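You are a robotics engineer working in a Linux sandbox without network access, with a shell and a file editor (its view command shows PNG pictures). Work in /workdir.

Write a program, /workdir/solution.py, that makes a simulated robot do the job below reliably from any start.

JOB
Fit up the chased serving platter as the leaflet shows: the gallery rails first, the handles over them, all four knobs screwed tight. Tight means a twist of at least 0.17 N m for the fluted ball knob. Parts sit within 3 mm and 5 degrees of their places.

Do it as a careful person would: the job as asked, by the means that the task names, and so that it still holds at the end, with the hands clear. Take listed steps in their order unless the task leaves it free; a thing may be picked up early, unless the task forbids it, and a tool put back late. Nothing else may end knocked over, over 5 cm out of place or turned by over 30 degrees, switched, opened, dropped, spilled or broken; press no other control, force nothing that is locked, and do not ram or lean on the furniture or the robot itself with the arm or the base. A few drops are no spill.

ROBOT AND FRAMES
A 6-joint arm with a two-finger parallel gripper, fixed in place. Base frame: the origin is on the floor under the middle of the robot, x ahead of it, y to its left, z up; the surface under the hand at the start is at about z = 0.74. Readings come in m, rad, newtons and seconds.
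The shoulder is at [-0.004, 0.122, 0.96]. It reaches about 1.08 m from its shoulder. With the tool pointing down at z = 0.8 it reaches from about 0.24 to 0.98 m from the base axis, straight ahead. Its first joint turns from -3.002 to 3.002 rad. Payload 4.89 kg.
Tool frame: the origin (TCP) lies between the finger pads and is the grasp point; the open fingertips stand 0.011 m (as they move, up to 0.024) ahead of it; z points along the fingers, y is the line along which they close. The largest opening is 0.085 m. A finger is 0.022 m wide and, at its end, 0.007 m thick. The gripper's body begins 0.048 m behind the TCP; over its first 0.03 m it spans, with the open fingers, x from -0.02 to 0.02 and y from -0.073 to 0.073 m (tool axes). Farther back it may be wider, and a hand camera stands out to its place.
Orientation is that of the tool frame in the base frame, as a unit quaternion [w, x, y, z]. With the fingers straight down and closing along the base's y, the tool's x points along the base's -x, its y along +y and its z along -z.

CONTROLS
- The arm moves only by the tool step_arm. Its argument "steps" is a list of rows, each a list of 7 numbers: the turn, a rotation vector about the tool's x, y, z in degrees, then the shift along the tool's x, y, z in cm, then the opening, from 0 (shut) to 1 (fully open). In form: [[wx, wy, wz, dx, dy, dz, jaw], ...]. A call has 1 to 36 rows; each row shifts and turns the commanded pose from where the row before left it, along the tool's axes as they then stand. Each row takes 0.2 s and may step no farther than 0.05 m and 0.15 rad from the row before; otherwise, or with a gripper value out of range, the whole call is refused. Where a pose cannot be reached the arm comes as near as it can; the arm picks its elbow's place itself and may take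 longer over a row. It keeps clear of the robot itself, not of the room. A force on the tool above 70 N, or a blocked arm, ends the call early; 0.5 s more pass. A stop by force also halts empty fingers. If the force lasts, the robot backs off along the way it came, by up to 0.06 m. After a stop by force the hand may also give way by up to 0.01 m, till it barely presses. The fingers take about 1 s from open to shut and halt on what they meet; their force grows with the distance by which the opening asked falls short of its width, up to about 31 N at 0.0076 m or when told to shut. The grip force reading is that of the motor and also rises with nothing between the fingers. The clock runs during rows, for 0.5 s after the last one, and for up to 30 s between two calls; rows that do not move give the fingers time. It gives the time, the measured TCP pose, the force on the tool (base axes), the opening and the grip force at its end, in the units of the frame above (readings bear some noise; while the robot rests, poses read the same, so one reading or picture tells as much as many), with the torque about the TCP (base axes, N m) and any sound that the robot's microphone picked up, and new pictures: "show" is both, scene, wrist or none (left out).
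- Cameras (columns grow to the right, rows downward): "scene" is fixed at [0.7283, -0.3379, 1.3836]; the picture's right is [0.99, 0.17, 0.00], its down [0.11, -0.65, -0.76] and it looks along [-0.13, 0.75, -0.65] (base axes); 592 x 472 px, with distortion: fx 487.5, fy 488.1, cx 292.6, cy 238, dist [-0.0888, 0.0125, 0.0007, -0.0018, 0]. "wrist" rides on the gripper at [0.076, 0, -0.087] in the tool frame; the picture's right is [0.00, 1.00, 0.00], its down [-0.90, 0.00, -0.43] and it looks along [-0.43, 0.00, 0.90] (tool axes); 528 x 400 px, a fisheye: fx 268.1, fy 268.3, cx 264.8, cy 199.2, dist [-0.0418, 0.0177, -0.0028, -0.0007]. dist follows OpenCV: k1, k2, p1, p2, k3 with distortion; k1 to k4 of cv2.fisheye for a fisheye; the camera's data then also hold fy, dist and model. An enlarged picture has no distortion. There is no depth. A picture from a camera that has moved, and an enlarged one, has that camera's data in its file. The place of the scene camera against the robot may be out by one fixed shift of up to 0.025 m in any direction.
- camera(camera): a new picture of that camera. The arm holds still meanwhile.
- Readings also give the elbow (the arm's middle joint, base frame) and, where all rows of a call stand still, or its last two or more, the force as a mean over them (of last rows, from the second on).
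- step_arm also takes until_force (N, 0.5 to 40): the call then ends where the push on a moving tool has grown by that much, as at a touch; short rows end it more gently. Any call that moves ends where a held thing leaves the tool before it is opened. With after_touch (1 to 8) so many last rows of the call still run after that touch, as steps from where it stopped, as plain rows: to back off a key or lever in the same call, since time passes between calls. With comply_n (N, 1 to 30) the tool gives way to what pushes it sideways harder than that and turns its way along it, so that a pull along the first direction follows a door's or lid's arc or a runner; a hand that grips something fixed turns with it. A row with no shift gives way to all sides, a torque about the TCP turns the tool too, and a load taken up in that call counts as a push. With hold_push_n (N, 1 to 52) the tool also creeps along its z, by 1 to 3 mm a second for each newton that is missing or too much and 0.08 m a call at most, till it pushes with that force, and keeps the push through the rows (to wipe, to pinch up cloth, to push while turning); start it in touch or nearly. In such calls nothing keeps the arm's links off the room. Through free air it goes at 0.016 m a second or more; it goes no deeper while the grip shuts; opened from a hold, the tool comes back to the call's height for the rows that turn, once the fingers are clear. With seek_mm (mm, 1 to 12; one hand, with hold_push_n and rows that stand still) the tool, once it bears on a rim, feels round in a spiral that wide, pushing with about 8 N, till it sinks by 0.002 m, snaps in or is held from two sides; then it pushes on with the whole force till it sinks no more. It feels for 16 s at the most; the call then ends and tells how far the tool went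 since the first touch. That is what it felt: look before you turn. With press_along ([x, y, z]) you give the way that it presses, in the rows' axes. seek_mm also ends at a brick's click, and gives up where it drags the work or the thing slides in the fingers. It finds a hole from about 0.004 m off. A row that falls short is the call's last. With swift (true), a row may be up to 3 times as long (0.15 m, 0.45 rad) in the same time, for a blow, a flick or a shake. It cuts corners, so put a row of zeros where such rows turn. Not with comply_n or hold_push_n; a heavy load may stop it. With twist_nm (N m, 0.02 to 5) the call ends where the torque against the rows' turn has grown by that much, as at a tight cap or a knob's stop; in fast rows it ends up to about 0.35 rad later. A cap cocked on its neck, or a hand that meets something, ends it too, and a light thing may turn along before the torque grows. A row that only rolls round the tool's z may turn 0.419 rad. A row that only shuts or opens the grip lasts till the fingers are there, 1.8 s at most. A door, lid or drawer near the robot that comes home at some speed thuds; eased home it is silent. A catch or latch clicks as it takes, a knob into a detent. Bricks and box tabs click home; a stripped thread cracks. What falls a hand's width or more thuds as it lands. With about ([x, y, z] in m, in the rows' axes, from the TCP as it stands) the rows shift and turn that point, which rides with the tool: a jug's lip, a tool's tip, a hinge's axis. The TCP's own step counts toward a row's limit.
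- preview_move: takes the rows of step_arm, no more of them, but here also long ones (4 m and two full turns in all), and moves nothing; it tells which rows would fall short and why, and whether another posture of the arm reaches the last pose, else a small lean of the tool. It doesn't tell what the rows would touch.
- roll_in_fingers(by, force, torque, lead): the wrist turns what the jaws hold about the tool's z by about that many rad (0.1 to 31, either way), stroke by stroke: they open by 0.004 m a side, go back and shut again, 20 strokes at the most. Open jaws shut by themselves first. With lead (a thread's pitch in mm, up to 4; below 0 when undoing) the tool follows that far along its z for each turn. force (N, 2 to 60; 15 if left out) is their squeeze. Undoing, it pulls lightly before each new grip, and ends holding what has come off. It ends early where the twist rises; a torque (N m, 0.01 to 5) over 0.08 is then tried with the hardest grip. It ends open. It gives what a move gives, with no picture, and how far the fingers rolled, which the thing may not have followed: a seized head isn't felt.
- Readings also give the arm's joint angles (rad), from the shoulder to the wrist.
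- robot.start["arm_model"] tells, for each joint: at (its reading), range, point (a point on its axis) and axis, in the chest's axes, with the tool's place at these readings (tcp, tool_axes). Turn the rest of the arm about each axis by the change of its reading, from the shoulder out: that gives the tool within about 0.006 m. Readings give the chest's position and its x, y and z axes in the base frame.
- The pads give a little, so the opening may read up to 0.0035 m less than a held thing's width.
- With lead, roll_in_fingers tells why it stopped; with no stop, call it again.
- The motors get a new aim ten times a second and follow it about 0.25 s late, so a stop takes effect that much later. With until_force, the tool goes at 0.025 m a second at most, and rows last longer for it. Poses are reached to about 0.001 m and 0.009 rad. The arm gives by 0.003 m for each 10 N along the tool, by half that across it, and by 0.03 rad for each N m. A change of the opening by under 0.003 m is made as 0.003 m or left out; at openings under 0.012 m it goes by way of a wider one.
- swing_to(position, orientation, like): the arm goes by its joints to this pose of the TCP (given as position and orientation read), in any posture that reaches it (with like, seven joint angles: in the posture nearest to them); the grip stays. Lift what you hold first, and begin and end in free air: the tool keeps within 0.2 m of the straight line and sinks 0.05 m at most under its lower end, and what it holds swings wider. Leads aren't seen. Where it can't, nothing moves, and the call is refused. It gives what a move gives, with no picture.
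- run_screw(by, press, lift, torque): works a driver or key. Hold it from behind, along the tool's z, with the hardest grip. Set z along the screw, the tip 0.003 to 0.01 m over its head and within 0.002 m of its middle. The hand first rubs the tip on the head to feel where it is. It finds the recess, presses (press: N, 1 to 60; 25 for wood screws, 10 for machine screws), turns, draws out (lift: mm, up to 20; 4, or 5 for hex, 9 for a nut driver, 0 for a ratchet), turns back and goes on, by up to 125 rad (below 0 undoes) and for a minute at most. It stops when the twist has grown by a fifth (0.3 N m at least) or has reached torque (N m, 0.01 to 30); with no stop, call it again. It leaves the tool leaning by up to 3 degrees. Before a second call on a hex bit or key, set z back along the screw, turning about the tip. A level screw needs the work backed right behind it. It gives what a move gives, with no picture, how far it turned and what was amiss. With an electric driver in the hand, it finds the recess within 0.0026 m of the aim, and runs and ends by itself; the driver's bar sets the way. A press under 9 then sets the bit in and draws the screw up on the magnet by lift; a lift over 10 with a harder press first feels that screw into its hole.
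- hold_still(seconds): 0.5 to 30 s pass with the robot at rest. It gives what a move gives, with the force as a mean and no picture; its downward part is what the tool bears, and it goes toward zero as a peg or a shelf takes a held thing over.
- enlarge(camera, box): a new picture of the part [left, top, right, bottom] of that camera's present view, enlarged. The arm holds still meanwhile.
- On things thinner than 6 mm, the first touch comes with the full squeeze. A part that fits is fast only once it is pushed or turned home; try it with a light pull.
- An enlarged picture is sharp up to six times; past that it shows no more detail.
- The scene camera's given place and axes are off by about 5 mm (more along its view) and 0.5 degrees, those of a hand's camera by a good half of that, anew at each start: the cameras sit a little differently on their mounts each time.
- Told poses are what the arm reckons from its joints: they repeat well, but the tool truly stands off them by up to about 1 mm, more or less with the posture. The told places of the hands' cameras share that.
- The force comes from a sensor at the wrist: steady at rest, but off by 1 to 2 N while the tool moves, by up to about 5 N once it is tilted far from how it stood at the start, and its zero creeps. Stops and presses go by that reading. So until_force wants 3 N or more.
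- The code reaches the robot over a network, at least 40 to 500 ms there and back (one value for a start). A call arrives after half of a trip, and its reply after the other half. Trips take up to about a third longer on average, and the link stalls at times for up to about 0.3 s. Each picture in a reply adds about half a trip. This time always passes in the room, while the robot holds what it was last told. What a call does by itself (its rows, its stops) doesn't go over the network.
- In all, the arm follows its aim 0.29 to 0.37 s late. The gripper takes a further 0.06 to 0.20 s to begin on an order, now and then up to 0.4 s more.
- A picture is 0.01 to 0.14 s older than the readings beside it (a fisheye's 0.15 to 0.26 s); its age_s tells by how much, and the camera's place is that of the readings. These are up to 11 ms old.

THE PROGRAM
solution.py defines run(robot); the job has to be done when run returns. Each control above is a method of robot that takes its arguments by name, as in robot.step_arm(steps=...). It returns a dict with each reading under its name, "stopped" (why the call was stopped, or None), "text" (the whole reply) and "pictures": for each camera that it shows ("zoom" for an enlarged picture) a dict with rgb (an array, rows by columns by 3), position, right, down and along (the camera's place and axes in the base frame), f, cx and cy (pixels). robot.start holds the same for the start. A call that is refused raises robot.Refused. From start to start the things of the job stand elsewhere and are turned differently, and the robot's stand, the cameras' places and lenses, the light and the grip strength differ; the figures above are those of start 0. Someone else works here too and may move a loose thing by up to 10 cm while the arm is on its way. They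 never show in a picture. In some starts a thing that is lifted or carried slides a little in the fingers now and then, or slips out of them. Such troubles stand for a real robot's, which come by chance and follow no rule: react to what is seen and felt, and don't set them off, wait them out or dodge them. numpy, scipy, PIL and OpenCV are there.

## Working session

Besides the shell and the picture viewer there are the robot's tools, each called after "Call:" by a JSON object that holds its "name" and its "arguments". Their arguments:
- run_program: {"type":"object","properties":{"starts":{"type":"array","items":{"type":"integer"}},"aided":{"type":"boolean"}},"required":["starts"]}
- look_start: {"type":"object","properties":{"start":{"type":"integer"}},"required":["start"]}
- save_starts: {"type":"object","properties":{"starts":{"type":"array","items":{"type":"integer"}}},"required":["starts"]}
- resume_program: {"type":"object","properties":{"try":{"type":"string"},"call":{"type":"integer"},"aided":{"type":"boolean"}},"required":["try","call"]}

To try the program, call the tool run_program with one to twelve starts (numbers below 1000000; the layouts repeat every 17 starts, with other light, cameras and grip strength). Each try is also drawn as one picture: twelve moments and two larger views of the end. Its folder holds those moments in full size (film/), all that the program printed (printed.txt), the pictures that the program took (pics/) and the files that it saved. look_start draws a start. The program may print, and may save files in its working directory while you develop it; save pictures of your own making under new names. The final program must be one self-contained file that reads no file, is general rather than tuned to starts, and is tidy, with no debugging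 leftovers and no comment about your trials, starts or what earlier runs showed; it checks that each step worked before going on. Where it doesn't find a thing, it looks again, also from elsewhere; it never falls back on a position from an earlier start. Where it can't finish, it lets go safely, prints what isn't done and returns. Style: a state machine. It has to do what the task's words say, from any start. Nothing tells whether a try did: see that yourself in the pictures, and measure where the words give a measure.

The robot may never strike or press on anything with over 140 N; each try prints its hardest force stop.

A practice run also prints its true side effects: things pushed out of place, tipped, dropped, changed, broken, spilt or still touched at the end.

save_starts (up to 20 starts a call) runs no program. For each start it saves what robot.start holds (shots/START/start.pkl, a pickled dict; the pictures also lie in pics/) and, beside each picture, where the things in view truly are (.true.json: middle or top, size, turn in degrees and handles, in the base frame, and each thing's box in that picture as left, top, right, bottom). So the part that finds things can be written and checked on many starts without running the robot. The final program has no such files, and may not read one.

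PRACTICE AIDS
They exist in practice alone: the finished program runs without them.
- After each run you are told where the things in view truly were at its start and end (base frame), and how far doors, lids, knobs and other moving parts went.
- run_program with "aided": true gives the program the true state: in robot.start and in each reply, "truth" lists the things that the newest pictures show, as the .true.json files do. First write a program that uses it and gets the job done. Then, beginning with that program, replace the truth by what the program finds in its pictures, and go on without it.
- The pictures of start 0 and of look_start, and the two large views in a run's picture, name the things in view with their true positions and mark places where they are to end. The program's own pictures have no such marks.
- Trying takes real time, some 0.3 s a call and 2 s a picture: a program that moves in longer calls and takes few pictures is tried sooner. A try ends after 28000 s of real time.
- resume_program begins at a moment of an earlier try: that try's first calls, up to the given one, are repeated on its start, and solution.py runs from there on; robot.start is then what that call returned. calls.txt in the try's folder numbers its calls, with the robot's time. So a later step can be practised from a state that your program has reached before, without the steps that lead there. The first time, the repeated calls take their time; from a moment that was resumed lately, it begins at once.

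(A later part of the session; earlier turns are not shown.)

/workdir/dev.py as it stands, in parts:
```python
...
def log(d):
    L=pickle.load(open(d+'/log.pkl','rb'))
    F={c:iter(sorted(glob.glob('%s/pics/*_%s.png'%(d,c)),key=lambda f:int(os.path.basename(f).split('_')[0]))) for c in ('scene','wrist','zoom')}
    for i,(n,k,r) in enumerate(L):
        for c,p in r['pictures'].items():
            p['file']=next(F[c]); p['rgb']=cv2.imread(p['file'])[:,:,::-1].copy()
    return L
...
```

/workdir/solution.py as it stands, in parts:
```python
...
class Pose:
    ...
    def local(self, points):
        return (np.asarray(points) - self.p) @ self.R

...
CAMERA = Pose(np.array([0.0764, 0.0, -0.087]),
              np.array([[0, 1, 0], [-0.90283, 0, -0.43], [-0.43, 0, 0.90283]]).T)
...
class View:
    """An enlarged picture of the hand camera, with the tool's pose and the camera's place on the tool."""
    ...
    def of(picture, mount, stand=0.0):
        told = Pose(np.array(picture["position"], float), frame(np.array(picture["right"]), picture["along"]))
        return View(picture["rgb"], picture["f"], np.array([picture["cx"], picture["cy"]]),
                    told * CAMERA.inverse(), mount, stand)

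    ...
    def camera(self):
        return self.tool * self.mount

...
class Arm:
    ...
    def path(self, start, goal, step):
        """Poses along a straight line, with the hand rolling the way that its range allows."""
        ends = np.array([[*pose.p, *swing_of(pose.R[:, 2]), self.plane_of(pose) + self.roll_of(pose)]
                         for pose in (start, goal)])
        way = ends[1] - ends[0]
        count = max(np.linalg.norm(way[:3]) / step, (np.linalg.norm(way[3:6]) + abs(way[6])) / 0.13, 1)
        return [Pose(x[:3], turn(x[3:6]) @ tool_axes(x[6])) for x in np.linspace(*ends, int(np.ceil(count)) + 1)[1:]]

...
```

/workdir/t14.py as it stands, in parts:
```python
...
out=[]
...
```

Call:
{"name": "run_program", "arguments": {"starts": [500,501,502,503,504,505,506,507,508,509,510,511], "aided": true}}

```text
start 500: the program ran to its end; ended at 3010 s after 963 calls; force stops 0; side effects: none; picture: runs/027_start500/film.png
truly, at the start (base frame, m): chased serving platter middle [0.608, 0.451, 0.775], turned -104.0 degrees; pierced gallery rail middle [0.43, 0.533, 0.759], turned 49.0 degrees; arched scroll handle middle [0.381, 0.575, 0.775], turned -41.0 degrees; pierced gallery rail middle [0.725, 0.278, 0.759], turned 49.0 degrees; arched scroll handle middle [0.916, 0.23, 0.775], turned -38.0 degrees; fluted ball knob middle [0.251, 0.526, 0.762], turned -20.0 degrees; fluted ball knob middle [0.415, 0.678, 0.762], turned -118.0 degrees; fluted ball knob middle [0.792, 0.109, 0.762], turned -112.0 degrees; fluted ball knob middle [0.773, 0.246, 0.762], turned 61.0 degrees; green felt board middle [0.578, 0.405, 0.745], turned -41.0 degrees
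truly, at the end (base frame, m): chased serving platter middle [0.607, 0.449, 0.775], turned -105.0 degrees; pierced gallery rail middle [0.677, 0.43, 0.773], turned 75.0 degrees; arched scroll handle middle [0.638, 0.566, 0.807], turned -104.0 degrees; pierced gallery rail middle [0.538, 0.467, 0.773], turned 75.0 degrees; arched scroll handle middle [0.576, 0.33, 0.807], turned -104.0 degrees; fluted ball knob middle [0.646, 0.312, 0.801], turned -77.0 degrees; fluted ball knob middle [0.568, 0.585, 0.801], turned -36.0 degrees; fluted ball knob middle [0.507, 0.349, 0.801], turned -96.0 degrees; fluted ball knob middle [0.708, 0.548, 0.801], turned 7.0 degrees; green felt board middle [0.577, 0.405, 0.745], turned -41.0 degrees
The platter is fitted up.

start 501: the program ran to its end; ended at 2772 s after 1063 calls; force stops 0; side effects: none; picture: runs/027_start501/film.png
truly, at the start (base frame, m): chased serving platter middle [0.582, -0.388, 0.775], turned 21.0 degrees; pierced gallery rail middle [0.677, -0.192, 0.759], turned -49.0 degrees; arched scroll handle middle [0.726, -0.15, 0.775], turned -139.0 degrees; pierced gallery rail middle [0.334, -0.431, 0.759], turned 130.0 degrees; arched scroll handle middle [0.236, -0.526, 0.775], turned 140.0 degrees; fluted ball knob middle [0.554, -0.117, 0.762], turned 92.0 degrees; fluted ball knob middle [0.571, -0.185, 0.762], turned -41.0 degrees; fluted ball knob middle [0.38, -0.283, 0.762], turned -46.0 degrees; fluted ball knob middle [0.347, -0.653, 0.762], turned 108.0 degrees; green felt board middle [0.529, -0.32, 0.745], turned -139.0 degrees; leaflet middle [0.748, -0.626, 0.873], turned -144.0 degrees
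truly, at the end (base frame, m): chased serving platter middle [0.582, -0.388, 0.775], turned 21.0 degrees; pierced gallery rail middle [0.607, -0.456, 0.773], turned 21.0 degrees; arched scroll handle middle [0.696, -0.345, 0.807], turned -159.0 degrees; pierced gallery rail middle [0.557, -0.321, 0.773], turned -159.0 degrees; arched scroll handle middle [0.467, -0.432, 0.807], turned -159.0 degrees; fluted ball knob middle [0.442, -0.364, 0.801], turned 57.0 degrees; fluted ball knob middle [0.721, -0.412, 0.801], turned -42.0 degrees; fluted ball knob middle [0.493, -0.499, 0.801], turned 2.0 degrees; fluted ball knob middle [0.67, -0.278, 0.801], turned 117.0 degrees; green felt board middle [0.529, -0.32, 0.745], turned -139.0 degrees
The platter is fitted up.

start 502: the program ran to its end; ended at 2213 s after 791 calls; force stops 0; side effects: none; picture: runs/027_start502/film.png
truly, at the start (base frame, m): chased serving platter middle [0.611, 0.495, 0.775], turned -47.0 degrees; pierced gallery rail middle [0.408, 0.583, 0.759], turned 49.0 degrees; arched scroll handle middle [0.41, 0.676, 0.775], turned 126.0 degrees; pierced gallery rail middle [0.73, 0.339, 0.759], turned 43.0 degrees; arched scroll handle middle [0.776, 0.185, 0.775], turned 26.0 degrees; fluted ball knob middle [0.427, 0.809, 0.762], turned -102.0 degrees; fluted ball knob middle [0.412, 0.754, 0.762], turned -47.0 degrees; fluted ball knob middle [0.664, 0.206, 0.762], turned 131.0 degrees; fluted ball knob middle [0.764, 0.317, 0.762], turned 69.0 degrees; green felt board middle [0.597, 0.482, 0.745], turned -47.0 degrees
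truly, at the end (base frame, m): chased serving platter middle [0.61, 0.492, 0.775], turned -47.0 degrees; pierced gallery rail middle [0.558, 0.444, 0.773], turned -47.0 degrees; arched scroll handle middle [0.528, 0.582, 0.807], turned 133.0 degrees; pierced gallery rail middle [0.664, 0.541, 0.773], turned -47.0 degrees; arched scroll handle middle [0.694, 0.403, 0.807], turned 133.0 degrees; fluted ball knob middle [0.746, 0.451, 0.801], turned 82.0 degrees; fluted ball knob middle [0.64, 0.354, 0.801], turned -98.0 degrees; fluted ball knob middle [0.475, 0.533, 0.801], turned 151.0 degrees; fluted ball knob middle [0.581, 0.631, 0.801], turned 149.0 degrees; green felt board middle [0.597, 0.481, 0.745], turned -47.0 degrees; leaflet middle [0.775, 0.722, 0.873], turned -46.0 degrees
The platter is fitted up.

start 503: the program ran to its end; ended at 1887 s after 992 calls; force stops 0; side effects: st nut3 on the floor; picture: runs/027_start503/film.png
truly, at the start (base frame, m): chased serving platter middle [0.646, 0.389, 0.77], turned 50.0 degrees; pierced gallery rail middle [0.384, 0.286, 0.749], turned -39.0 degrees; arched scroll handle middle [0.356, 0.564, 0.775], turned -43.0 degrees; pierced gallery rail middle [0.703, 0.265, 0.759], turned 47.0 degrees; arched scroll handle middle [0.735, 0.208, 0.775], turned -43.0 degrees; fluted ball knob middle [0.232, 0.602, 0.762], turned -34.0 degrees; fluted ball knob middle [0.514, 0.51, 0.762], turned -85.0 degrees; fluted ball knob middle [0.729, 0.047, 0.762], turned 88.0 degrees; fluted ball knob middle [0.669, 0.102, 0.762], turned 100.0 degrees; green felt board middle [0.545, 0.386, 0.745], turned -43.0 degrees
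truly, at the end (base frame, m): chased serving platter middle [0.647, 0.39, 0.77], turned 50.0 degrees; pierced gallery rail middle [0.591, 0.436, 0.768], turned 50.0 degrees; arched scroll handle middle [0.568, 0.297, 0.807], turned -130.0 degrees; pierced gallery rail middle [0.702, 0.344, 0.768], turned 50.0 degrees; arched scroll handle middle [0.726, 0.485, 0.797], turned -130.0 degrees; fluted ball knob middle [0.68, 0.21, 0.762], turned 41.0 degrees; fluted ball knob middle [0.521, 0.448, 0.762], turned 99.0 degrees; fluted ball knob middle [0.587, 0.376, 0.773], turned 39.0 degrees; fluted ball knob middle [0.288, 0.663, 0.012], turned 21.0 degrees; green felt board middle [0.545, 0.386, 0.745], turned -43.0 degrees
Not fitted: 4 x knob
Last trouble: a part slipped out of the fingers

start 504: the program ran to its end; ended at 2128 s after 830 calls; force stops 0; side effects: none; picture: runs/027_start504/film.png
truly, at the start (base frame, m): chased serving platter middle [0.661, 0.513, 0.775], turned -48.0 degrees; pierced gallery rail middle [0.516, 0.645, 0.759], turned 42.0 degrees; arched scroll handle middle [0.445, 0.689, 0.775], turned -48.0 degrees; pierced gallery rail middle [0.777, 0.355, 0.759], turned 42.0 degrees; arched scroll handle middle [0.777, 0.293, 0.775], turned 138.0 degrees; fluted ball knob middle [0.463, 0.526, 0.762], turned 142.0 degrees; fluted ball knob middle [0.457, 0.829, 0.762], turned -35.0 degrees; fluted ball knob middle [0.883, 0.353, 0.762], turned 91.0 degrees; fluted ball knob middle [0.825, 0.512, 0.762], turned 114.0 degrees
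truly, at the end (base frame, m): chased serving platter middle [0.661, 0.513, 0.775], turned -48.0 degrees; pierced gallery rail middle [0.609, 0.465, 0.773], turned -48.0 degrees; arched scroll handle middle [0.744, 0.422, 0.807], turned -48.0 degrees; pierced gallery rail middle [0.715, 0.561, 0.773], turned 132.0 degrees; arched scroll handle middle [0.579, 0.603, 0.807], turned 132.0 degrees; fluted ball knob middle [0.69, 0.374, 0.801], turned 116.0 degrees; fluted ball knob middle [0.53, 1.028, 0.752], turned -44.0 degrees; fluted ball knob middle [0.526, 0.555, 0.801], turned 100.0 degrees; fluted ball knob middle [0.633, 0.652, 0.801], turned -92.0 degrees; green felt board middle [0.646, 0.5, 0.745], turned -48.0 degrees
Not fitted: 1 x knob
Last trouble: dropped on purpose

start 505: the program ran to its end; ended at 2338 s after 820 calls; force stops 0; side effects: none; picture: runs/027_start505/film.png
truly, at the start (base frame, m): chased serving platter middle [0.612, 0.515, 0.775], turned -23.0 degrees; pierced gallery rail middle [0.42, 0.598, 0.759], turned 45.0 degrees; arched scroll handle middle [0.344, 0.61, 0.775], turned 149.0 degrees; pierced gallery rail middle [0.546, 0.272, 0.759], turned -65.0 degrees; arched scroll handle middle [0.862, 0.348, 0.775], turned 104.0 degrees; fluted ball knob middle [0.433, 0.774, 0.762], turned -125.0 degrees; fluted ball knob middle [0.38, 0.483, 0.762], turned -126.0 degrees; fluted ball knob middle [0.797, 0.208, 0.762], turned -128.0 degrees; fluted ball knob middle [0.865, 0.211, 0.754], turned -70.0 degrees; green felt board middle [0.558, 0.46, 0.745], turned -45.0 degrees
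truly, at the end (base frame, m): chased serving platter middle [0.609, 0.514, 0.775], turned -23.0 degrees; pierced gallery rail middle [0.637, 0.58, 0.773], turned -23.0 degrees; arched scroll handle middle [0.721, 0.466, 0.807], turned 157.0 degrees; pierced gallery rail middle [0.579, 0.447, 0.773], turned -23.0 degrees; arched scroll handle middle [0.496, 0.562, 0.807], turned 157.0 degrees; fluted ball knob middle [0.525, 0.628, 0.801], turned -154.0 degrees; fluted ball knob middle [0.468, 0.496, 0.801], turned -149.0 degrees; fluted ball knob middle [0.692, 0.399, 0.801], turned -123.0 degrees; fluted ball knob middle [0.749, 0.532, 0.801], turned -159.0 degrees; green felt board middle [0.558, 0.46, 0.745], turned -45.0 degrees
The platter is fitted up.

start 506: the program ran to its end; ended at 2953 s after 1185 calls; force stops 0; side effects: none; picture: runs/027_start506/film.png
truly, at the start (base frame, m): chased serving platter middle [0.583, 0.377, 0.775], turned 113.0 degrees; pierced gallery rail middle [0.341, 0.482, 0.759], turned 47.0 degrees; arched scroll handle middle [0.294, 0.526, 0.775], turned -43.0 degrees; pierced gallery rail middle [0.371, 0.268, 0.759], turned 121.0 degrees; arched scroll handle middle [0.577, 0.086, 0.775], turned -159.0 degrees; fluted ball knob middle [0.145, 0.488, 0.762], turned 70.0 degrees; fluted ball knob middle [0.278, 0.641, 0.762], turned -52.0 degrees; fluted ball knob middle [0.861, 0.103, 0.752], turned 40.0 degrees; fluted ball knob middle [0.72, 0.026, 0.752], turned 76.0 degrees; green felt board middle [0.483, 0.348, 0.745], turned -43.0 degrees
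truly, at the end (base frame, m): chased serving platter middle [0.567, 0.399, 0.775], turned 111.0 degrees; pierced gallery rail middle [0.499, 0.374, 0.773], turned 111.0 degrees; arched scroll handle middle [0.524, 0.513, 0.807], turned -69.0 degrees; pierced gallery rail middle [0.634, 0.425, 0.773], turned -69.0 degrees; arched scroll handle middle [0.61, 0.284, 0.807], turned -69.0 degrees; fluted ball knob middle [0.542, 0.26, 0.801], turned 89.0 degrees; fluted ball knob middle [0.591, 0.539, 0.801], turned 100.0 degrees; fluted ball knob middle [0.677, 0.311, 0.801], turned 112.0 degrees; fluted ball knob middle [0.456, 0.488, 0.801], turned -177.0 degrees; green felt board middle [0.483, 0.349, 0.745], turned -43.0 degrees
The platter is fitted up.

start 507: the program ran to its end; ended at 2387 s after 828 calls; force stops 0; side effects: none; picture: runs/027_start507/film.png
truly, at the start (base frame, m): chased serving platter middle [0.599, 0.513, 0.775], turned -134.0 degrees; pierced gallery rail middle [0.502, 0.657, 0.759], turned 45.0 degrees; arched scroll handle middle [0.325, 0.702, 0.775], turned 177.0 degrees; pierced gallery rail middle [0.518, 0.33, 0.759], turned 125.0 degrees; arched scroll handle middle [0.873, 0.31, 0.775], turned -55.0 degrees; fluted ball knob middle [0.426, 0.805, 0.762], turned -157.0 degrees; fluted ball knob middle [0.378, 0.517, 0.762], turned -19.0 degrees; fluted ball knob middle [0.621, 0.357, 0.762], turned -178.0 degrees; fluted ball knob middle [0.827, 0.183, 0.752], turned 113.0 degrees; green felt board middle [0.574, 0.487, 0.745], turned -48.0 degrees
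truly, at the end (base frame, m): chased serving platter middle [0.597, 0.512, 0.775], turned -134.0 degrees; pierced gallery rail middle [0.545, 0.562, 0.773], turned 46.0 degrees; arched scroll handle middle [0.681, 0.599, 0.807], turned 46.0 degrees; pierced gallery rail middle [0.649, 0.463, 0.773], turned -134.0 degrees; arched scroll handle middle [0.512, 0.424, 0.807], turned -134.0 degrees; fluted ball knob middle [0.46, 0.474, 0.801], turned 170.0 degrees; fluted ball knob middle [0.564, 0.374, 0.801], turned -51.0 degrees; fluted ball knob middle [0.63, 0.65, 0.801], turned -12.0 degrees; fluted ball knob middle [0.733, 0.55, 0.801], turned -24.0 degrees; green felt board middle [0.574, 0.487, 0.745], turned -48.0 degrees
The platter is fitted up.

start 508: the program ran to its end; ended at 2413 s after 991 calls; force stops 0; side effects: none; picture: runs/027_start508/film.png
truly, at the start (base frame, m): chased serving platter middle [0.664, 0.306, 0.775], turned -24.0 degrees; pierced gallery rail middle [0.481, 0.394, 0.759], turned 42.0 degrees; arched scroll handle middle [0.363, 0.469, 0.775], turned 43.0 degrees; pierced gallery rail middle [0.726, 0.095, 0.759], turned 42.0 degrees; arched scroll handle middle [0.747, -0.072, 0.775], turned 51.0 degrees; fluted ball knob middle [0.471, 0.552, 0.762], turned -67.0 degrees; fluted ball knob middle [0.423, 0.252, 0.762], turned -65.0 degrees; fluted ball knob middle [0.621, 0.05, 0.762], turned -45.0 degrees; fluted ball knob middle [0.981, -0.01, 0.752], turned 83.0 degrees; green felt board middle [0.611, 0.248, 0.745], turned -48.0 degrees
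truly, at the end (base frame, m): chased serving platter middle [0.661, 0.304, 0.775], turned -24.0 degrees; pierced gallery rail middle [0.691, 0.371, 0.773], turned -24.0 degrees; arched scroll handle middle [0.774, 0.255, 0.807], turned 156.0 degrees; pierced gallery rail middle [0.633, 0.238, 0.773], turned -24.0 degrees; arched scroll handle middle [0.55, 0.354, 0.807], turned 156.0 degrees; fluted ball knob middle [0.744, 0.189, 0.801], turned 163.0 degrees; fluted ball knob middle [0.766, 0.283, 0.776], turned -79.0 degrees; fluted ball knob middle [0.521, 0.288, 0.801], turned -98.0 degrees; fluted ball knob middle [0.579, 0.419, 0.801], turned -117.0 degrees; green felt board middle [0.611, 0.248, 0.745], turned -48.0 degrees
Not fitted: 1 x knob
Last trouble: dropped on purpose

start 509: the program ran to its end; ended at 3337 s after 1332 calls; force stops 0; side effects: none; picture: runs/027_start509/film.png
truly, at the start (base frame, m): chased serving platter middle [0.632, 0.519, 0.775], turned 77.0 degrees; pierced gallery rail middle [0.473, 0.6, 0.759], turned 47.0 degrees; arched scroll handle middle [0.393, 0.677, 0.775], turned 114.0 degrees; pierced gallery rail middle [0.834, 0.392, 0.759], turned -134.0 degrees; arched scroll handle middle [0.795, 0.296, 0.775], turned -43.0 degrees; fluted ball knob middle [0.32, 0.576, 0.762], turned -20.0 degrees; fluted ball knob middle [0.429, 0.812, 0.762], turned -159.0 degrees; fluted ball knob middle [0.925, 0.281, 0.762], turned -6.0 degrees; fluted ball knob middle [0.784, 0.151, 0.762], turned -138.0 degrees
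truly, at the end (base frame, m): chased serving platter middle [0.631, 0.518, 0.775], turned 77.0 degrees; pierced gallery rail middle [0.561, 0.535, 0.773], turned 77.0 degrees; arched scroll handle middle [0.658, 0.637, 0.807], turned 77.0 degrees; pierced gallery rail middle [0.701, 0.502, 0.773], turned 76.0 degrees; arched scroll handle middle [0.602, 0.399, 0.807], turned -103.0 degrees; fluted ball knob middle [0.65, 0.429, 0.776], turned -51.0 degrees; fluted ball knob middle [0.673, 0.383, 0.801], turned -178.0 degrees; fluted ball knob middle [0.532, 0.416, 0.801], turned -12.0 degrees; fluted ball knob middle [0.66, 0.404, 0.776], turned 166.0 degrees; green felt board middle [0.605, 0.474, 0.745], turned -43.0 degrees
Not fitted: 2 x knob
Last trouble: the arm fell short of its goal

start 510: the program ran to its end; ended at 2954 s after 1095 calls; force stops 0; side effects: none; picture: runs/027_start510/film.png
truly, at the start (base frame, m): chased serving platter middle [0.643, 0.383, 0.77], turned 36.0 degrees; pierced gallery rail middle [0.506, 0.436, 0.759], turned 43.0 degrees; arched scroll handle middle [0.462, 0.483, 0.775], turned -47.0 degrees; pierced gallery rail middle [0.63, 0.09, 0.759], turned 135.0 degrees; arched scroll handle middle [0.864, 0.148, 0.775], turned -27.0 degrees; fluted ball knob middle [0.289, 0.574, 0.752], turned 3.0 degrees; fluted ball knob middle [0.441, 0.609, 0.762], turned 59.0 degrees; fluted ball knob middle [0.769, 0.182, 0.762], turned -48.0 degrees; fluted ball knob middle [0.736, 0.113, 0.762], turned -36.0 degrees
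truly, at the end (base frame, m): chased serving platter middle [0.644, 0.382, 0.77], turned 36.0 degrees; pierced gallery rail middle [0.686, 0.323, 0.768], turned 36.0 degrees; arched scroll handle middle [0.546, 0.311, 0.807], turned -144.0 degrees; pierced gallery rail middle [0.602, 0.44, 0.768], turned -144.0 degrees; arched scroll handle middle [0.744, 0.454, 0.797], turned -144.0 degrees; fluted ball knob middle [0.588, 0.253, 0.801], turned -116.0 degrees; fluted ball knob middle [0.785, 0.396, 0.791], turned -7.0 degrees; fluted ball knob middle [0.503, 0.369, 0.801], turned -37.0 degrees; fluted ball knob middle [0.701, 0.512, 0.791], turned 175.0 degrees; green felt board middle [0.639, 0.293, 0.745], turned -47.0 degrees
The platter is fitted up.

start 511: the program ran to its end; ended at 2342 s after 821 calls; force stops 0; side effects: none; picture: runs/027_start511/film.png
truly, at the start (base frame, m): chased serving platter middle [0.628, 0.409, 0.77], turned -145.0 degrees; pierced gallery rail middle [0.45, 0.481, 0.759], turned 43.0 degrees; arched scroll handle middle [0.405, 0.528, 0.775], turned -47.0 degrees; pierced gallery rail middle [0.7, 0.178, 0.759], turned -146.0 degrees; arched scroll handle middle [0.79, -0.006, 0.765], turned -47.0 degrees; fluted ball knob middle [0.373, 0.653, 0.762], turned -175.0 degrees; fluted ball knob middle [0.378, 0.353, 0.762], turned -150.0 degrees; fluted ball knob middle [0.845, 0.277, 0.762], turned 66.0 degrees; fluted ball knob middle [0.593, 0.156, 0.762], turned 126.0 degrees
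truly, at the end (base frame, m): chased serving platter middle [0.629, 0.411, 0.77], turned -144.0 degrees; pierced gallery rail middle [0.587, 0.469, 0.768], turned 36.0 degrees; arched scroll handle middle [0.729, 0.483, 0.797], turned -144.0 degrees; pierced gallery rail middle [0.672, 0.353, 0.768], turned -144.0 degrees; arched scroll handle middle [0.532, 0.34, 0.807], turned -144.0 degrees; fluted ball knob middle [0.686, 0.542, 0.791], turned 71.0 degrees; fluted ball knob middle [0.573, 0.282, 0.801], turned -176.0 degrees; fluted ball knob middle [0.771, 0.425, 0.791], turned 71.0 degrees; fluted ball knob middle [0.489, 0.399, 0.801], turned 142.0 degrees; green felt board middle [0.583, 0.338, 0.745], turned -47.0 degrees
The platter is fitted up.
```

```bash
cd /workdir; cp tmp/solution_024.py solution.py; for s in 500 501 502 503 504 505 506 507 508 509 510 511; do echo "--- $s"; grep -E "^DROP|TROUBLE|low carry.*False" runs/027_start$s/trace.txt | grep -v "on purpose" | cut -c1-210; done
```

```text
--- 500
TROUBLE a part slipped out of the fingers [0.8182 0.2496 0.8959]
TROUBLE a part slipped out of the fingers [0.4736 0.4947 0.8946]
TROUBLE a part slipped out of the fingers [0.444  0.4883 0.894 ]
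DROP at [-70.0, -274.0, 29.0] platter [-234.0, -197.0, -19.0] knobs [[-124, 327, 12], [99, 301, 12], [-70, -272, 12], [4, -252, 12]]
DROP at [-15.0, -96.0, 65.0] platter [-107.0, -61.0, 16.0] knobs [[-124, 327, 12], [99, 301, 12], [-70, -272, 12], [-25, -36, 26]]
TROUBLE a part slipped out of the fingers [0.4532 0.6152 0.8045]
--- 501
DROP at [-55.0, 12.0, 30.0] platter [-33.0, 142.0, -20.0] knobs [[-135, 151, 12], [-55, 12, 12], [-123, -89, 12], [136, -356, 12]]
DROP at [-7.0, -50.0, 50.0] platter [-71.0, 78.0, -1.0] knobs [[-135, 147, 12], [-55, 8, 12], [-120, -18, 12], [136, -360, 12]]
DROP at [-14.0, -73.0, 66.0] platter [-99.0, 76.0, 15.0] knobs [[-135, 151, 12], [-142, -53, 12], [-120, -14, 12], [136, -356, 12]]
TROUBLE the fingers missed the knob [ 0.5535 -0.1183  0.7755]
TROUBLE a part slipped out of the fingers [ 0.4269 -0.2556  0.8037]
--- 502
DROP at [-60.0, -159.0, 51.0] platter [-159.0, 87.0, 3.0] knobs [[104, 357, 12], [56, 327, 12], [-133, -246, 12], [-60, -160, 12]]
DROP at [-53.0, -134.0, 61.0] platter [-133.0, 76.0, 14.0] knobs [[100, 355, 12], [52, 325, 12], [-137, -248, 12], [-54, -185, 12]]
DROP at [-49.0, 125.0, 65.0] platter [126.0, 71.0, 17.0] knobs [[-38, 251, 12], [-53, -123, 51], [-137, -248, 12], [-54, -185, 12]]
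--- 503
DROP at [27.0, 24.0, 47.0] platter [-38.0, 97.0, -0.0] knobs [[-60, 377, 12], [25, 61, 12], [-125, -365, 12], [-126, -284, 12]]
DROP at [-44.0, -144.0, 66.0] platter [-119.0, -68.0, 16.0] knobs [[-60, 377, 12], [25, 61, 12], [18, -36, 23], [-126, -284, 12]]
DROP at [-52.0, -155.0, 71.0] platter [-128.0, -77.0, 18.0] knobs [[-60, 377, 12], [25, 61, 12], [18, -36, 23], [23, 378, -738]]
TROUBLE a part slipped out of the fingers [0.6676 0.2064 0.8036]
--- 504
DROP at [-105.0, 83.0, 30.0] platter [78.0, 129.0, -20.0] knobs [[-106, 84, 12], [-49, 126, 51], [145, -106, 12]]
DROP at [79.0, -210.0, 29.0] platter [-211.0, -57.0, -20.0] knobs [[-50, -122, 51], [82, 372, 12], [-51, 122, 51], [39, -262, 12]]
DROP at [83.0, 371.0, 95.0] platter [371.0, -62.0, 42.0] knobs [[-50, -122, 51], [269, 471, 2], [-51, 122, 51], [39, -262, 12]]
--- 505
DROP at [101.0, 191.0, 34.0] platter [165.0, -92.0, -16.0] knobs [[134, 314, 12], [-36, 92, 51], [52, -135, 51], [46, 220, 12]]
DROP at [29.0, 54.0, 46.0] platter [64.0, 21.0, -4.0] knobs [[94, 143, 51], [-40, 90, 51], [50, -137, 51], [29, 56, 26]]
DROP at [197.0, -41.0, 47.0] platter [-86.0, -101.0, -3.0] knobs [[94, 143, 51], [-40, 90, 51], [50, -137, 51], [211, -26, 2]]
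--- 506
DROP at [-15.0, -116.0, 65.0] platter [-101.0, 69.0, 17.0] knobs [[-132, 341, 12], [31, -143, 26], [80, -444, 2], [-73, -394, 2]]
DROP at [-130.0, 321.0, 30.0] platter [251.0, 352.0, -19.0] knobs [[-131, 321, 12], [29, -143, 26], [78, -444, 2], [-75, -394, 2]]
DROP at [-54.0, -178.0, 34.0] platter [-172.0, 77.0, -16.0] knobs [[-54, -177, 12], [29, -143, 26], [78, -444, 2], [-75, -394, 2]]
TROUBLE the knob does not come up [0.5996 0.273  0.8297]
TROUBLE the knob does not come up [0.6009 0.2811 0.8324]
TROUBLE the knob does not come up [0.5964 0.2877 0.8344]
TROUBLE the arm fell short of its goal [0.5864 0.2871 0.847 ]
--- 507
DROP at [-20.0, -362.0, 29.0] platter [-77.0, -358.0, -21.0] knobs [[-91, 65, 51], [-83, -79, 51], [-54, -132, 12], [-28, -423, 2]]
DROP at [-12.0, -94.0, 45.0] platter [-51.0, -94.0, -4.0] knobs [[-93, 67, 51], [-85, -77, 51], [-8, -152, 12], [-30, -421, 2]]
DROP at [-112.0, -195.0, 35.0] platter [-156.0, -188.0, -13.0] knobs [[-93, 67, 51], [-85, -77, 51], [-83, -247, 12], [-30, -421, 2]]
--- 508
TROUBLE the fingers missed the knob [0.6212 0.0505 0.7739]
DROP at [16.0, 173.0, 45.0] platter [178.0, -8.0, -4.0] knobs [[31, 234, 12], [-135, 127, 12], [-96, -236, 12], [108, -439, 2]]
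DROP at [-87.0, -122.0, 29.0] platter [-53.0, 201.0, -19.0] knobs [[25, 234, 12], [-141, 127, 12], [-37, -90, 12], [102, -439, 2]]
DROP at [64.0, -128.0, 70.0] platter [-119.0, 65.0, 21.0] knobs [[24, 235, 12], [138, -79, 26], [-43, 89, 51], [102, -439, 2]]
--- 509
TROUBLE the fingers missed the rail [0.4556 0.5802 0.7782]
DROP at [-1.0, -79.0, 54.0] platter [-93.0, -50.0, 4.0] knobs [[0, -79, 26], [129, 360, 12], [81, -365, 12], [-110, -352, 12]]
DROP at [-98.0, -321.0, 30.0] platter [-298.0, -210.0, -20.0] knobs [[0, -79, 26], [129, 360, 12], [81, -365, 12], [-98, -321, 12]]
DROP at [-13.0, -109.0, 66.0] platter [-118.0, -69.0, 16.0] knobs [[0, -79, 26], [129, 360, 12], [81, -365, 12], [1, -96, 44]]
low carry 110 False [30, 30, 30, 30, 30, 30, 30, 30, 30, 30, 30, 30, 46, 50, 50, 50, 46, 38, 30, 30, 30, 30, 34, 54, 66, 66, 66, 46, 30] stopped in row 30: the force on the tool changed by as much as was asked;
low carry 24 False [30, 58, 66, 66, 66, 54, 46] stopped in row 10: the force on the tool changed by as much as was asked; the commanded pose now lies on the row's line, as far along as the tool got
low carry 14 False [46, 58, 66, 66, 66] stopped in row 13: the force on the tool changed by as much as was asked; the commanded pose now lies on the row's line, as far along as the tool got
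TROUBLE the arm fell short of its goal [0.6736 0.3822 0.8249]
--- 510
DROP at [-42.0, 72.0, 94.0] platter [114.0, 3.0, 44.0] knobs [[-62, 444, 2], [4, 43, 24], [-44, 148, 51], [-46, -198, 12]]
DROP at [-47.0, 33.0, 82.0] platter [111.0, 42.0, 34.0] knobs [[-64, 444, 2], [10, 47, 24], [-46, 148, 51], [7, 22, 24]]
DROP at [-57.0, 410.0, 39.0] platter [161.0, -331.0, -13.0] knobs [[-125, 418, 2], [10, 47, 24], [-46, 148, 51], [7, 22, 24]]
--- 511
DROP at [195.0, -69.0, 54.0] platter [-121.0, 68.0, 14.0] knobs [[245, -23, 2], [-48, -39, 51], [147, -230, 12]]
DROP at [116.0, -133.0, 30.0] platter [-55.0, 146.0, -7.0] knobs [[63, -157, 12], [147, -226, 12], [-27, 108, 51]]
DROP at [77.0, -131.0, 30.0] platter [-16.0, 149.0, -13.0] knobs [[114, -108, 12], [147, -226, 12], [-27, 108, 51]]
```

```bash
cd /workdir; f=runs/027_start508/trace.txt; n=$(grep -n "^DROP" $f | tail -1 | cut -d: -f1); tail -n +$n $f | grep -E "^==|^\[\(|^knob |^grip|touched|TROUBLE" | grep -v "^knob on" | sed -E "s/\('[rh]', [0-9.]+, \[[-0-9., ]+\]\),? ?//g" | awk '/^==/{printf "%s@%d ", $2, $3; next}{print substr($0,1,190)}' | tail -32
```

```text
TROUBLE dropped on purpose [0.7465 0.1969 0.8444]
RECOVER@1044 SURVEY@1050 [('k', 0.77, [0.476, 0.442]), ('k', 0.7, [0.98, -0.013]), ('k', 0.45, [0.585, 0.425]), ]
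INSPECT@1076 CHOOSE@1109 LOCATE@1109 knob 0.61 [0.4759 0.442  0.762 ] [ 0.47 -0.88  0.13] [0.03 0.46 2.04]
GRASP@1119 grip 0.0256 34.3 [-1.3, -0.2, 3.7] [-10.78   3.61  16.03] False 11
PUT_DOWN@1133 LOCATE@1151 knob 0.7 [0.4201 0.3762 0.7609] [0.0874 0.021  0.996 ] [ 5.32  1.42 -7.74]
GRASP@1162 grip 0.0249 35.2 [-0.1, -0.1, 0.7] [ 0.28 -0.4  24.97] True 0
ALIGN@1174 START_THREAD@1215 SCREW@1246 INSPECT@1489 CHOOSE@1498 LOCATE@1498 knob 0.63 [ 0.9818 -0.0099  0.7519] [-0.98  0.19  0.09] [ 2.16  3.09 -8.14]
GRASP@1509 grip 0.0249 35.1 [-0.4, 0.7, 1.5] [-11.43   0.2   16.8 ] False 11
PUT_DOWN@1522 LOCATE@1543 knob 0.7 [0.8676 0.0167 0.7608] [ 0.051  -0.0088  0.9987] [-0.22  2.22 -3.58]
GRASP@1556 grip 0.0249 35.4 [0.2, -0.7, 2.9] [-0.1  -0.51 23.82] True 0
ALIGN@1569 START_THREAD@1611 SCREW@1638 INSPECT@1883 CHOOSE@1892 SURVEY@1892 [('k', 0.53, [0.507, 0.291]), ('k', 0.49, [0.574, 0.444]), ('k', 0.44, [0.896, 0.339]), ]
INSPECT@1938 CHOOSE@1977 LOCATE@1977 knob 0.09 [0.5837 0.4305 0.7639] [-0.7  -0.62  0.35] [  9.7  -13.79   3.88]
CHOOSE@1987 LOCATE@1987 knob 0.15 [0.8836 0.3364 0.7741] [ 0.34 -0.76  0.56] [-11.9   -2.35  14.13]
CHOOSE@1995 SURVEY@1995 [('k', 0.5, [0.766, 0.209]), ]
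INSPECT@2022 CHOOSE@2058 LOCATE@2058 knob 0.11 [0.7562 0.1996 0.7689] [ 0.8  -0.55  0.23] [-10.27  -9.27   8.87]
CHOOSE@2068 SURVEY@2068 [('k', 0.54, [0.507, 0.291]), ('k', 0.5, [0.574, 0.444]), ('k', 0.45, [0.895, 0.339]), ('k', 0.43, [0.548, 0.283]), ]
INSPECT@2114 CHOOSE@2153 LOCATE@2153 knob 0.2 [0.8817 0.339  0.7724] [-0.96  0.01 -0.28] [-13.43  -0.2   12.42]
CHOOSE@2162 LOCATE@2162 knob 0.06 [0.5409 0.2874 0.7396] [ 0.62 -0.73  0.3 ] [ -6.66   4.23 -20.42]
CHOOSE@2172 SURVEY@2172 [('k', 0.51, [0.766, 0.209]), ]
INSPECT@2199 CHOOSE@2235 LOCATE@2235 knob 0.06 [0.7661 0.216  0.7501] [-0.33 -0.77  0.54] [-0.37  7.13 -9.87]
CHOOSE@2244 SURVEY@2244 [('k', 0.51, [0.574, 0.444]), ('k', 0.43, [0.896, 0.339]), ]
INSPECT@2288 CHOOSE@2327 LOCATE@2327 knob 0.17 [0.8812 0.3384 0.7734] [-0.96  0.06 -0.29] [-14.29  -0.38  13.45]
CHOOSE@2336 SURVEY@2336 [('k', 0.49, [0.767, 0.209]), ]
INSPECT@2362 CHOOSE@2398 LOCATE@2398 knob 0.06 [0.7583 0.2008 0.7807] [0.6208 0.03   0.7834] [-8.57 -8.39 20.69]
```

```bash
cd /workdir; f=runs/027_start506/trace.txt; n=$(grep -n "does not come up" $f | head -1 | cut -d: -f1); tail -n +$((n-9)) $f | grep -E "^==|^knob |^grip|touched|TROUBLE|^rest" | grep -v "^knob on" | awk '/^==/{printf "%s@%d ", $2, $3; next}{print substr($0,1,150)}' | head -24
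```

```text
INSPECT@1767 CHOOSE@1775 LOCATE@1775 knob 0.4 [0.6091 0.2754 0.7759] [-0.92 -0.39 -0.02] [-13.03  -0.98  15.88]
GRASP@1783 touched on the way down [-0.16 -0.35 -3.32] [2.3, -5.0, -0.1]
grip 0.0347 27.7 [1.6, -4.4, -1.5] [-11.86  -0.8   19.9 ] False 11
TROUBLE the knob does not come up [0.5996 0.273  0.8297]
RECOVER@1810 SURVEY@1814 INSPECT@1839 CHOOSE@1873 LOCATE@1873 knob 0.43 [0.606  0.2816 0.7759] [-0.93 -0.37 -0.03] [ 1.94  2.55 15.85]
GRASP@1882 touched on the way down [-0.06 -0.17 -5.42] [3.3, -3.8, -2.0]
grip 0.0347 27.6 [1.7, -4.8, -1.6] [-6.83 -0.49 21.86] False 11
TROUBLE the knob does not come up [0.6009 0.2811 0.8324]
RECOVER@1911 SURVEY@1914 INSPECT@1956 CHOOSE@1995 LOCATE@1995 knob 0.07 [0.7198 0.2984 0.7493] [0.59 0.56 0.58] [  4.55   3.25 -10.73]
CHOOSE@2004 LOCATE@2004 knob 0.41 [0.6016 0.2881 0.7756] [-0.92 -0.39 -0.  ] [-12.48  -2.48  15.59]
GRASP@2014 touched on the way down [-0.63 -0.24 -4.35] [3.9, -3.1, -1.9]
grip 0.0352 28.5 [2.7, -3.7, -2.6] [-6.11 -0.43 21.15] False 11
TROUBLE the knob does not come up [0.5964 0.2877 0.8344]
RECOVER@2041 SURVEY@2045 INSPECT@2070 CHOOSE@2106 LOCATE@2106 knob 0.46 [0.5971 0.2938 0.7756] [-0.93 -0.37 -0.02] [ 2.3   1.   15.55]
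GRASP@2115 touched on the way down [ -0.36  -0.89 -12.09] [2.0, -3.4, -3.3]
SURVEY@2133 INSPECT@2177 CHOOSE@2217 LOCATE@2217 knob 0.1 [0.6901 0.3084 0.7851] [0.53 0.67 0.51] [-13.2    3.7   25.06]
CHOOSE@2227 LOCATE@2227 knob 0.35 [0.5931 0.2967 0.7789] [ 0.0834 -0.1919  0.9779] [-13.48  -4.26  18.9 ]
GRASP@2236 touched on the way down [ -0.18   1.29 -17.88] [1.6, -2.7, -0.2]
SURVEY@2253 INSPECT@2283 CHOOSE@2318 LOCATE@2318 knob 0.41 [0.5911 0.2965 0.7753] [-0.91 -0.4  -0.03] [ 2.44  2.02 15.32]
GRASP@2328 TROUBLE the arm fell short of its goal [0.5864 0.2871 0.847 ]
RECOVER@2334 SURVEY@2339 INSPECT@2380 CHOOSE@2419 LOCATE@2419 knob 0.06 [0.7094 0.3045 0.748 ] [ 0.4803 -0.3787  0.7911] [  6.05  -0.21 -11.95]
CHOOSE@2428 LOCATE@2428 knob 0.41 [0.591  0.2969 0.7757] [-0.92 -0.39 -0.03] [-14.73  -4.02  15.7 ]
GRASP@2438 grip 0.0232 27.1 [1.2, 2.0, 0.2] [-2.68 11.53 13.21] False 11
PUT_DOWN@2452 rest [-105.77  -17.59   20.49] [ 0.67 -0.57 -0.47] -0.161
```

```bash
cd /workdir; sed -n 1,47p src/36_coarse.py | cut -c1-150; grep -n -A24 "^def find_knob" src/35_knob.py | cut -c1-150; ls runs/027_start508/pics | wc -l
```

```text
def find_board(picture):
    """The felt board's pose from the scene camera, or None."""
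    x, y = np.meshgrid(np.arange(-0.2, 1.2, 0.005), np.arange(-1.2, 1.2, 0.005))
    points = np.dstack([x, y, 0 * x + TABLE_Z + BOARD_THICK])
    local = Pose(picture["position"], frame(picture["right"], picture["along"])).local(points)
    flat = local[..., :2] / np.maximum(local[..., 2:], 1e-3)
    square = np.minimum((flat ** 2).sum(-1, keepdims=True), 1.2)
    flat *= 1 + picture["dist"][0] * square + picture["dist"][1] * square ** 2
    pixels = (flat * picture["f"] + [picture["cx"], picture["cy"]]).astype(np.float32)
    rgb = cv2.remap(cv2.GaussianBlur(picture["rgb"], (0, 0), 1), pixels, None, cv2.INTER_LINEAR).astype(float)
    green = (rgb[..., 1] > 1.03 * rgb[..., ::2].max(-1) + 1) & (np.hypot(x, y) < 1.2)
    green = cv2.morphologyEx(green.astype(np.uint8), cv2.MORPH_OPEN, np.ones((3, 3)))
    if not green.any():
        return None
    _, labels = cv2.connectedComponents(cv2.dilate(green, np.ones((45, 45))))
    felt = (green > 0) & (labels == np.bincount(labels[green > 0]).argmax())
    middle, (width, length), angle = cv2.minAreaRect(points[felt][:, :2].astype(np.float32))
    across = np.radians(angle + (0 if width < length else 90))
    yaw = bearing(middle) + wrap(across - bearing(middle), np.pi)
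    return Pose(np.array([*middle, TABLE_Z + BOARD_THICK]), frame(heading(yaw), UP))


def thin_out(found, apart):
    """Of entries (score, point, ...) that lie close together, only the best."""
    kept = []
    for entry in sorted(found, key=lambda entry: -entry[0]):
        if all(np.linalg.norm(entry[1] - other[1]) > apart for other in kept):
            kept.append(entry)
    return kept


def spot_round_things(views, plane):
    """For each kind, the places near the plane, as (score, point), that look like its eyes or like a knob."""
    found = {RAIL: [], HANDLE: [], KNOB: []}
    cells = plane.at([[x, y, 0] for x in np.arange(-4, 7) * 0.08 for y in np.arange(-9, 10) * 0.08])
    for view in views:
        for cell in cells[view.holds(cells, -20)]:
            patch, gold = (Patch(view, Pose(cell, plane.R), 0.062, 0.0006, mix, crisp=0.5) for mix in (VIVID, GOLD))
            holes = np.maximum(*(patch.match(circle(patch.plane, r, 24), 0.044) for r in (HOLE_RADIUS, SINK_RADIUS)))
            for kind in (RAIL, HANDLE):
                rims = patch.match(circle(patch.plane, kind.rim, 32), 0.044)
                found[kind] += patch.peaks(np.minimum(maximum_filter(rims, 2), holes), 4, least=0.42)
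            ball = outline(KNOB.profile, cell, UP, view.camera.p, 48)
            scores = 0.65 * patch.match(ball, 0.044) + 0.35 * gold.match(ball, 0.044, bright=-1)
            found[KNOB] += patch.peaks(scores, 4, least=0.42)
63:def find_knob(views, guess, reach):
64-    """A knob's middle, its axis (foot to top) and the match, from two or more views of it."""
65-    axes = [heading(yaw) * np.sin(tilt) + UP * np.cos(tilt) for tilt in np.linspace(0, np.pi, 11)
66-            for yaw in np.linspace(0, 2 * np.pi, 1 + int(18 * np.sin(tilt)), endpoint=False)]
67-    middle, origins = guess, [view.camera.p for view in views]
68-    for reach, step in ((reach, 0.0005), (0.0025, 0.00025)):
69-        patches = [facing_patch(view, middle, reach + 0.017, step) for view in views]
70-        trials = [[patch.peaks(rate_knob(patch, middle, axis, reach))[0] for patch in patches] for axis in axes]
71-        ranks = [*np.argsort([-sum(score for score, _ in trial) for trial in trials])[:3], 0]
72-        places = [meet(origins, [unit(point - o) for (_, point), o in zip(trials[k], origins)], middle) for k in ranks]
73-        middle = places[0]
74-    patches = [facing_patch(view, middle, 0.019, 0.00016) for view in views]
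75-
76-    def refine(start):
77-        def pose(x):
78-            return start.nudged([*x[:3] * 0.0004, *x[3:] * 0.08, 0])
79-
80-        def misfit(x):
81-            return -np.mean([rate_knob(patch, pose(x).p, pose(x).R[:, 2]) for patch in patches])
82-
83-        best = minimize(misfit, np.zeros(5), method="Nelder-Mead",
84-                        options={"initial_simplex": np.vstack([np.zeros(5), np.eye(5)]), "xatol": 0.05, "maxfev": 250})
85-        return pose(best.x).p, pose(best.x).R[:, 2], -best.fun
86-
87-    return max((refine(Pose(place, frame(ASKEW, axes[k]))) for k, place in zip(ranks, places)), key=lambda found: found[2])
788
```

```bash
cd /workdir; cat show.py | head -30; cat load.py; sed -n 48,63p src/36_coarse.py; grep -n -A14 "^class View" src/30_fine.py | cut -c1-140; grep -n -A8 "def of" src/30_fine.py | cut -c1-140; grep -E "^== SURVEY" runs/027_start508/trace.txt | tail -7 | tr '\n' ';'
```

```text
from load import *
import sys
def show(d,calls,out='tmp/a.png',cols=4,scale=0.6):
    L=log('runs/'+d)
    idx=[i for i in calls if i<len(L) and 'zoom' in L[i][2]['pictures']]
    return [L[i][2]['pictures']['zoom']['file'] for i in idx],[d[-2:]+':'+str(i) for i in idx]
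if __name__=='__main__':
    F=[];Lb=[]
    for a in sys.argv[3:]:
        d,r=a.split(':'); lo,hi=(r.split('-')+[r])[:2]
        f,l=show(d,range(int(lo),int(hi)+1)); F+=f; Lb+=l
    mont(F,'tmp/a.png',int(sys.argv[1]),float(sys.argv[2]),Lb)
import glob
from dev import *
exec(''.join(open(f).read() for f in sorted(glob.glob('/workdir/src/*.py'))))
def trace(*a): pass
def unpack(x):
    if isinstance(x,tuple) and x and isinstance(x[0],str):
        if x[0]=='View': return View(cv2.imread(x[1][0])[:,:,::-1].copy(),x[2],x[3],unpack(x[4]),unpack(x[5]),0.0)
        if x[0]=='Pose': return Pose(x[1],x[2])
        if x[0]=='Kind': return {'rail':RAIL,'handle':HANDLE,'knob':KNOB}[x[1]]
    if isinstance(x,list): return [unpack(y) for y in x]
    return x
def finds(pat,name):
    for d in runs(pat):
        if os.path.exists(d+'/finds.pkl'):
            for e in pickle.load(open(d+'/finds.pkl','rb')):
                if e[0]==name: yield (int(d.split('start')[1]),)+e[1:]
    return {kind: thin_out(places, 0.016) for kind, places in found.items()}


def pair_eyes(eyes, mosaic, kind):
    """Rough poses, as (score, middle, part), of parts that join two of the eyes by a straight bar."""
    found = []
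    for k, (first_score, a) in enumerate(eyes):
        for second_score, b in eyes[:k]:
            if abs(np.linalg.norm(b - a) - kind.span) < 0.013:
                pose = Pose((a + b) / 2 - kind.top * UP, frame(b - a, UP))
                lines = [stroke(*mosaic.plane.p * UP + ([a, b] + side * pose.R[:, 1]) * [1, 1, 0], 24)[2:-2]
                         for side in np.linspace(-0.009, 0.009, 13)]
                bar = np.mean(np.max([mosaic.support(line) for line in lines], axis=0))
                found.append((min(first_score, second_score, bar), pose.p, Part(kind, pose)))
    return [entry for entry in found if entry[0] > 0.42]

16:class View:
17-    """An enlarged picture of the hand camera, with the tool's pose and the camera's place on the tool."""
18-    rgb: np.ndarray
19-    f: float
20-    centre: np.ndarray
21-    tool: Pose
22-    mount: Pose
23-    stand: float                # when the arm came to that pose; views with the same stand share its error
24-
25-    @staticmethod
26-    def of(picture, mount, stand=0.0):
27-        told = Pose(np.array(picture["position"], float), frame(np.array(picture["right"]), picture["along"]))
28-        return View(picture["rgb"], picture["f"], np.array([picture["cx"], picture["cy"]]),
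29-                    told * CAMERA.inverse(), mount, stand)
30-
26:    def of(picture, mount, stand=0.0):
27-        told = Pose(np.array(picture["position"], float), frame(np.array(picture["right"]), picture["along"]))
28-        return View(picture["rgb"], picture["f"], np.array([picture["cx"], picture["cy"]]),
29-                    told * CAMERA.inverse(), mount, stand)
30-
31-    @property
32-    def camera(self):
33-        return self.tool * self.mount
34-
== SURVEY 1050.6 496;== SURVEY 1892.9 711;== SURVEY 1995.3 769;== SURVEY 2068.3 807;== SURVEY 2172.7 865;== SURVEY 2244.6 903;== SURVEY 2336.1 953;
```

```bash
cd /workdir; cmp solution.py tmp/solution_024.py && echo "final in place"; cat > tmp/t40.py <<'E'
import sys; sys.path.insert(0,'/workdir')
from load import *
def views_of(d,a,b):
    L=log('runs/'+d); out=[]
    for i in range(a,min(b,len(L))):
        p=L[i][2]['pictures'].get('zoom')
        if p: out.append((i,View.of(dict(p,rgb=cv2.imread(p['file'])[:,:,::-1].copy()),CAMERA)))
    return out
def project(v,pt):
    l=v.camera.local(pt); return l[:2]/l[2]*v.f+v.centre
if __name__=='__main__':
    tiles=[]
    for d,pt,a,b in (('027_start508',np.array([0.766,0.283,0.776]),711,807),):
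        for i,v in views_of(d,a,b):
            px=project(v,pt); h,w=v.rgb.shape[:2]
            if v.f<700 and 0<px[0]<w and 0<px[1]<h:
                r=int(v.f*0.05/np.linalg.norm(v.camera.p-pt))
                t=cv2.getRectSubPix(v.rgb,(2*r,2*r),tuple(map(float,px))); t=cv2.resize(t,(220,220),interpolation=cv2.INTER_CUBIC)
                cv2.putText(t,str(i),(2,14),0,0.5,(255,255,0),1); tiles.append(t)
    print(len(tiles)); cv2.imwrite('tmp/a.png',np.hstack(tiles[:7])[:,:,::-1])
E
python3 tmp/t40.py
```

```text
final in place
4
```

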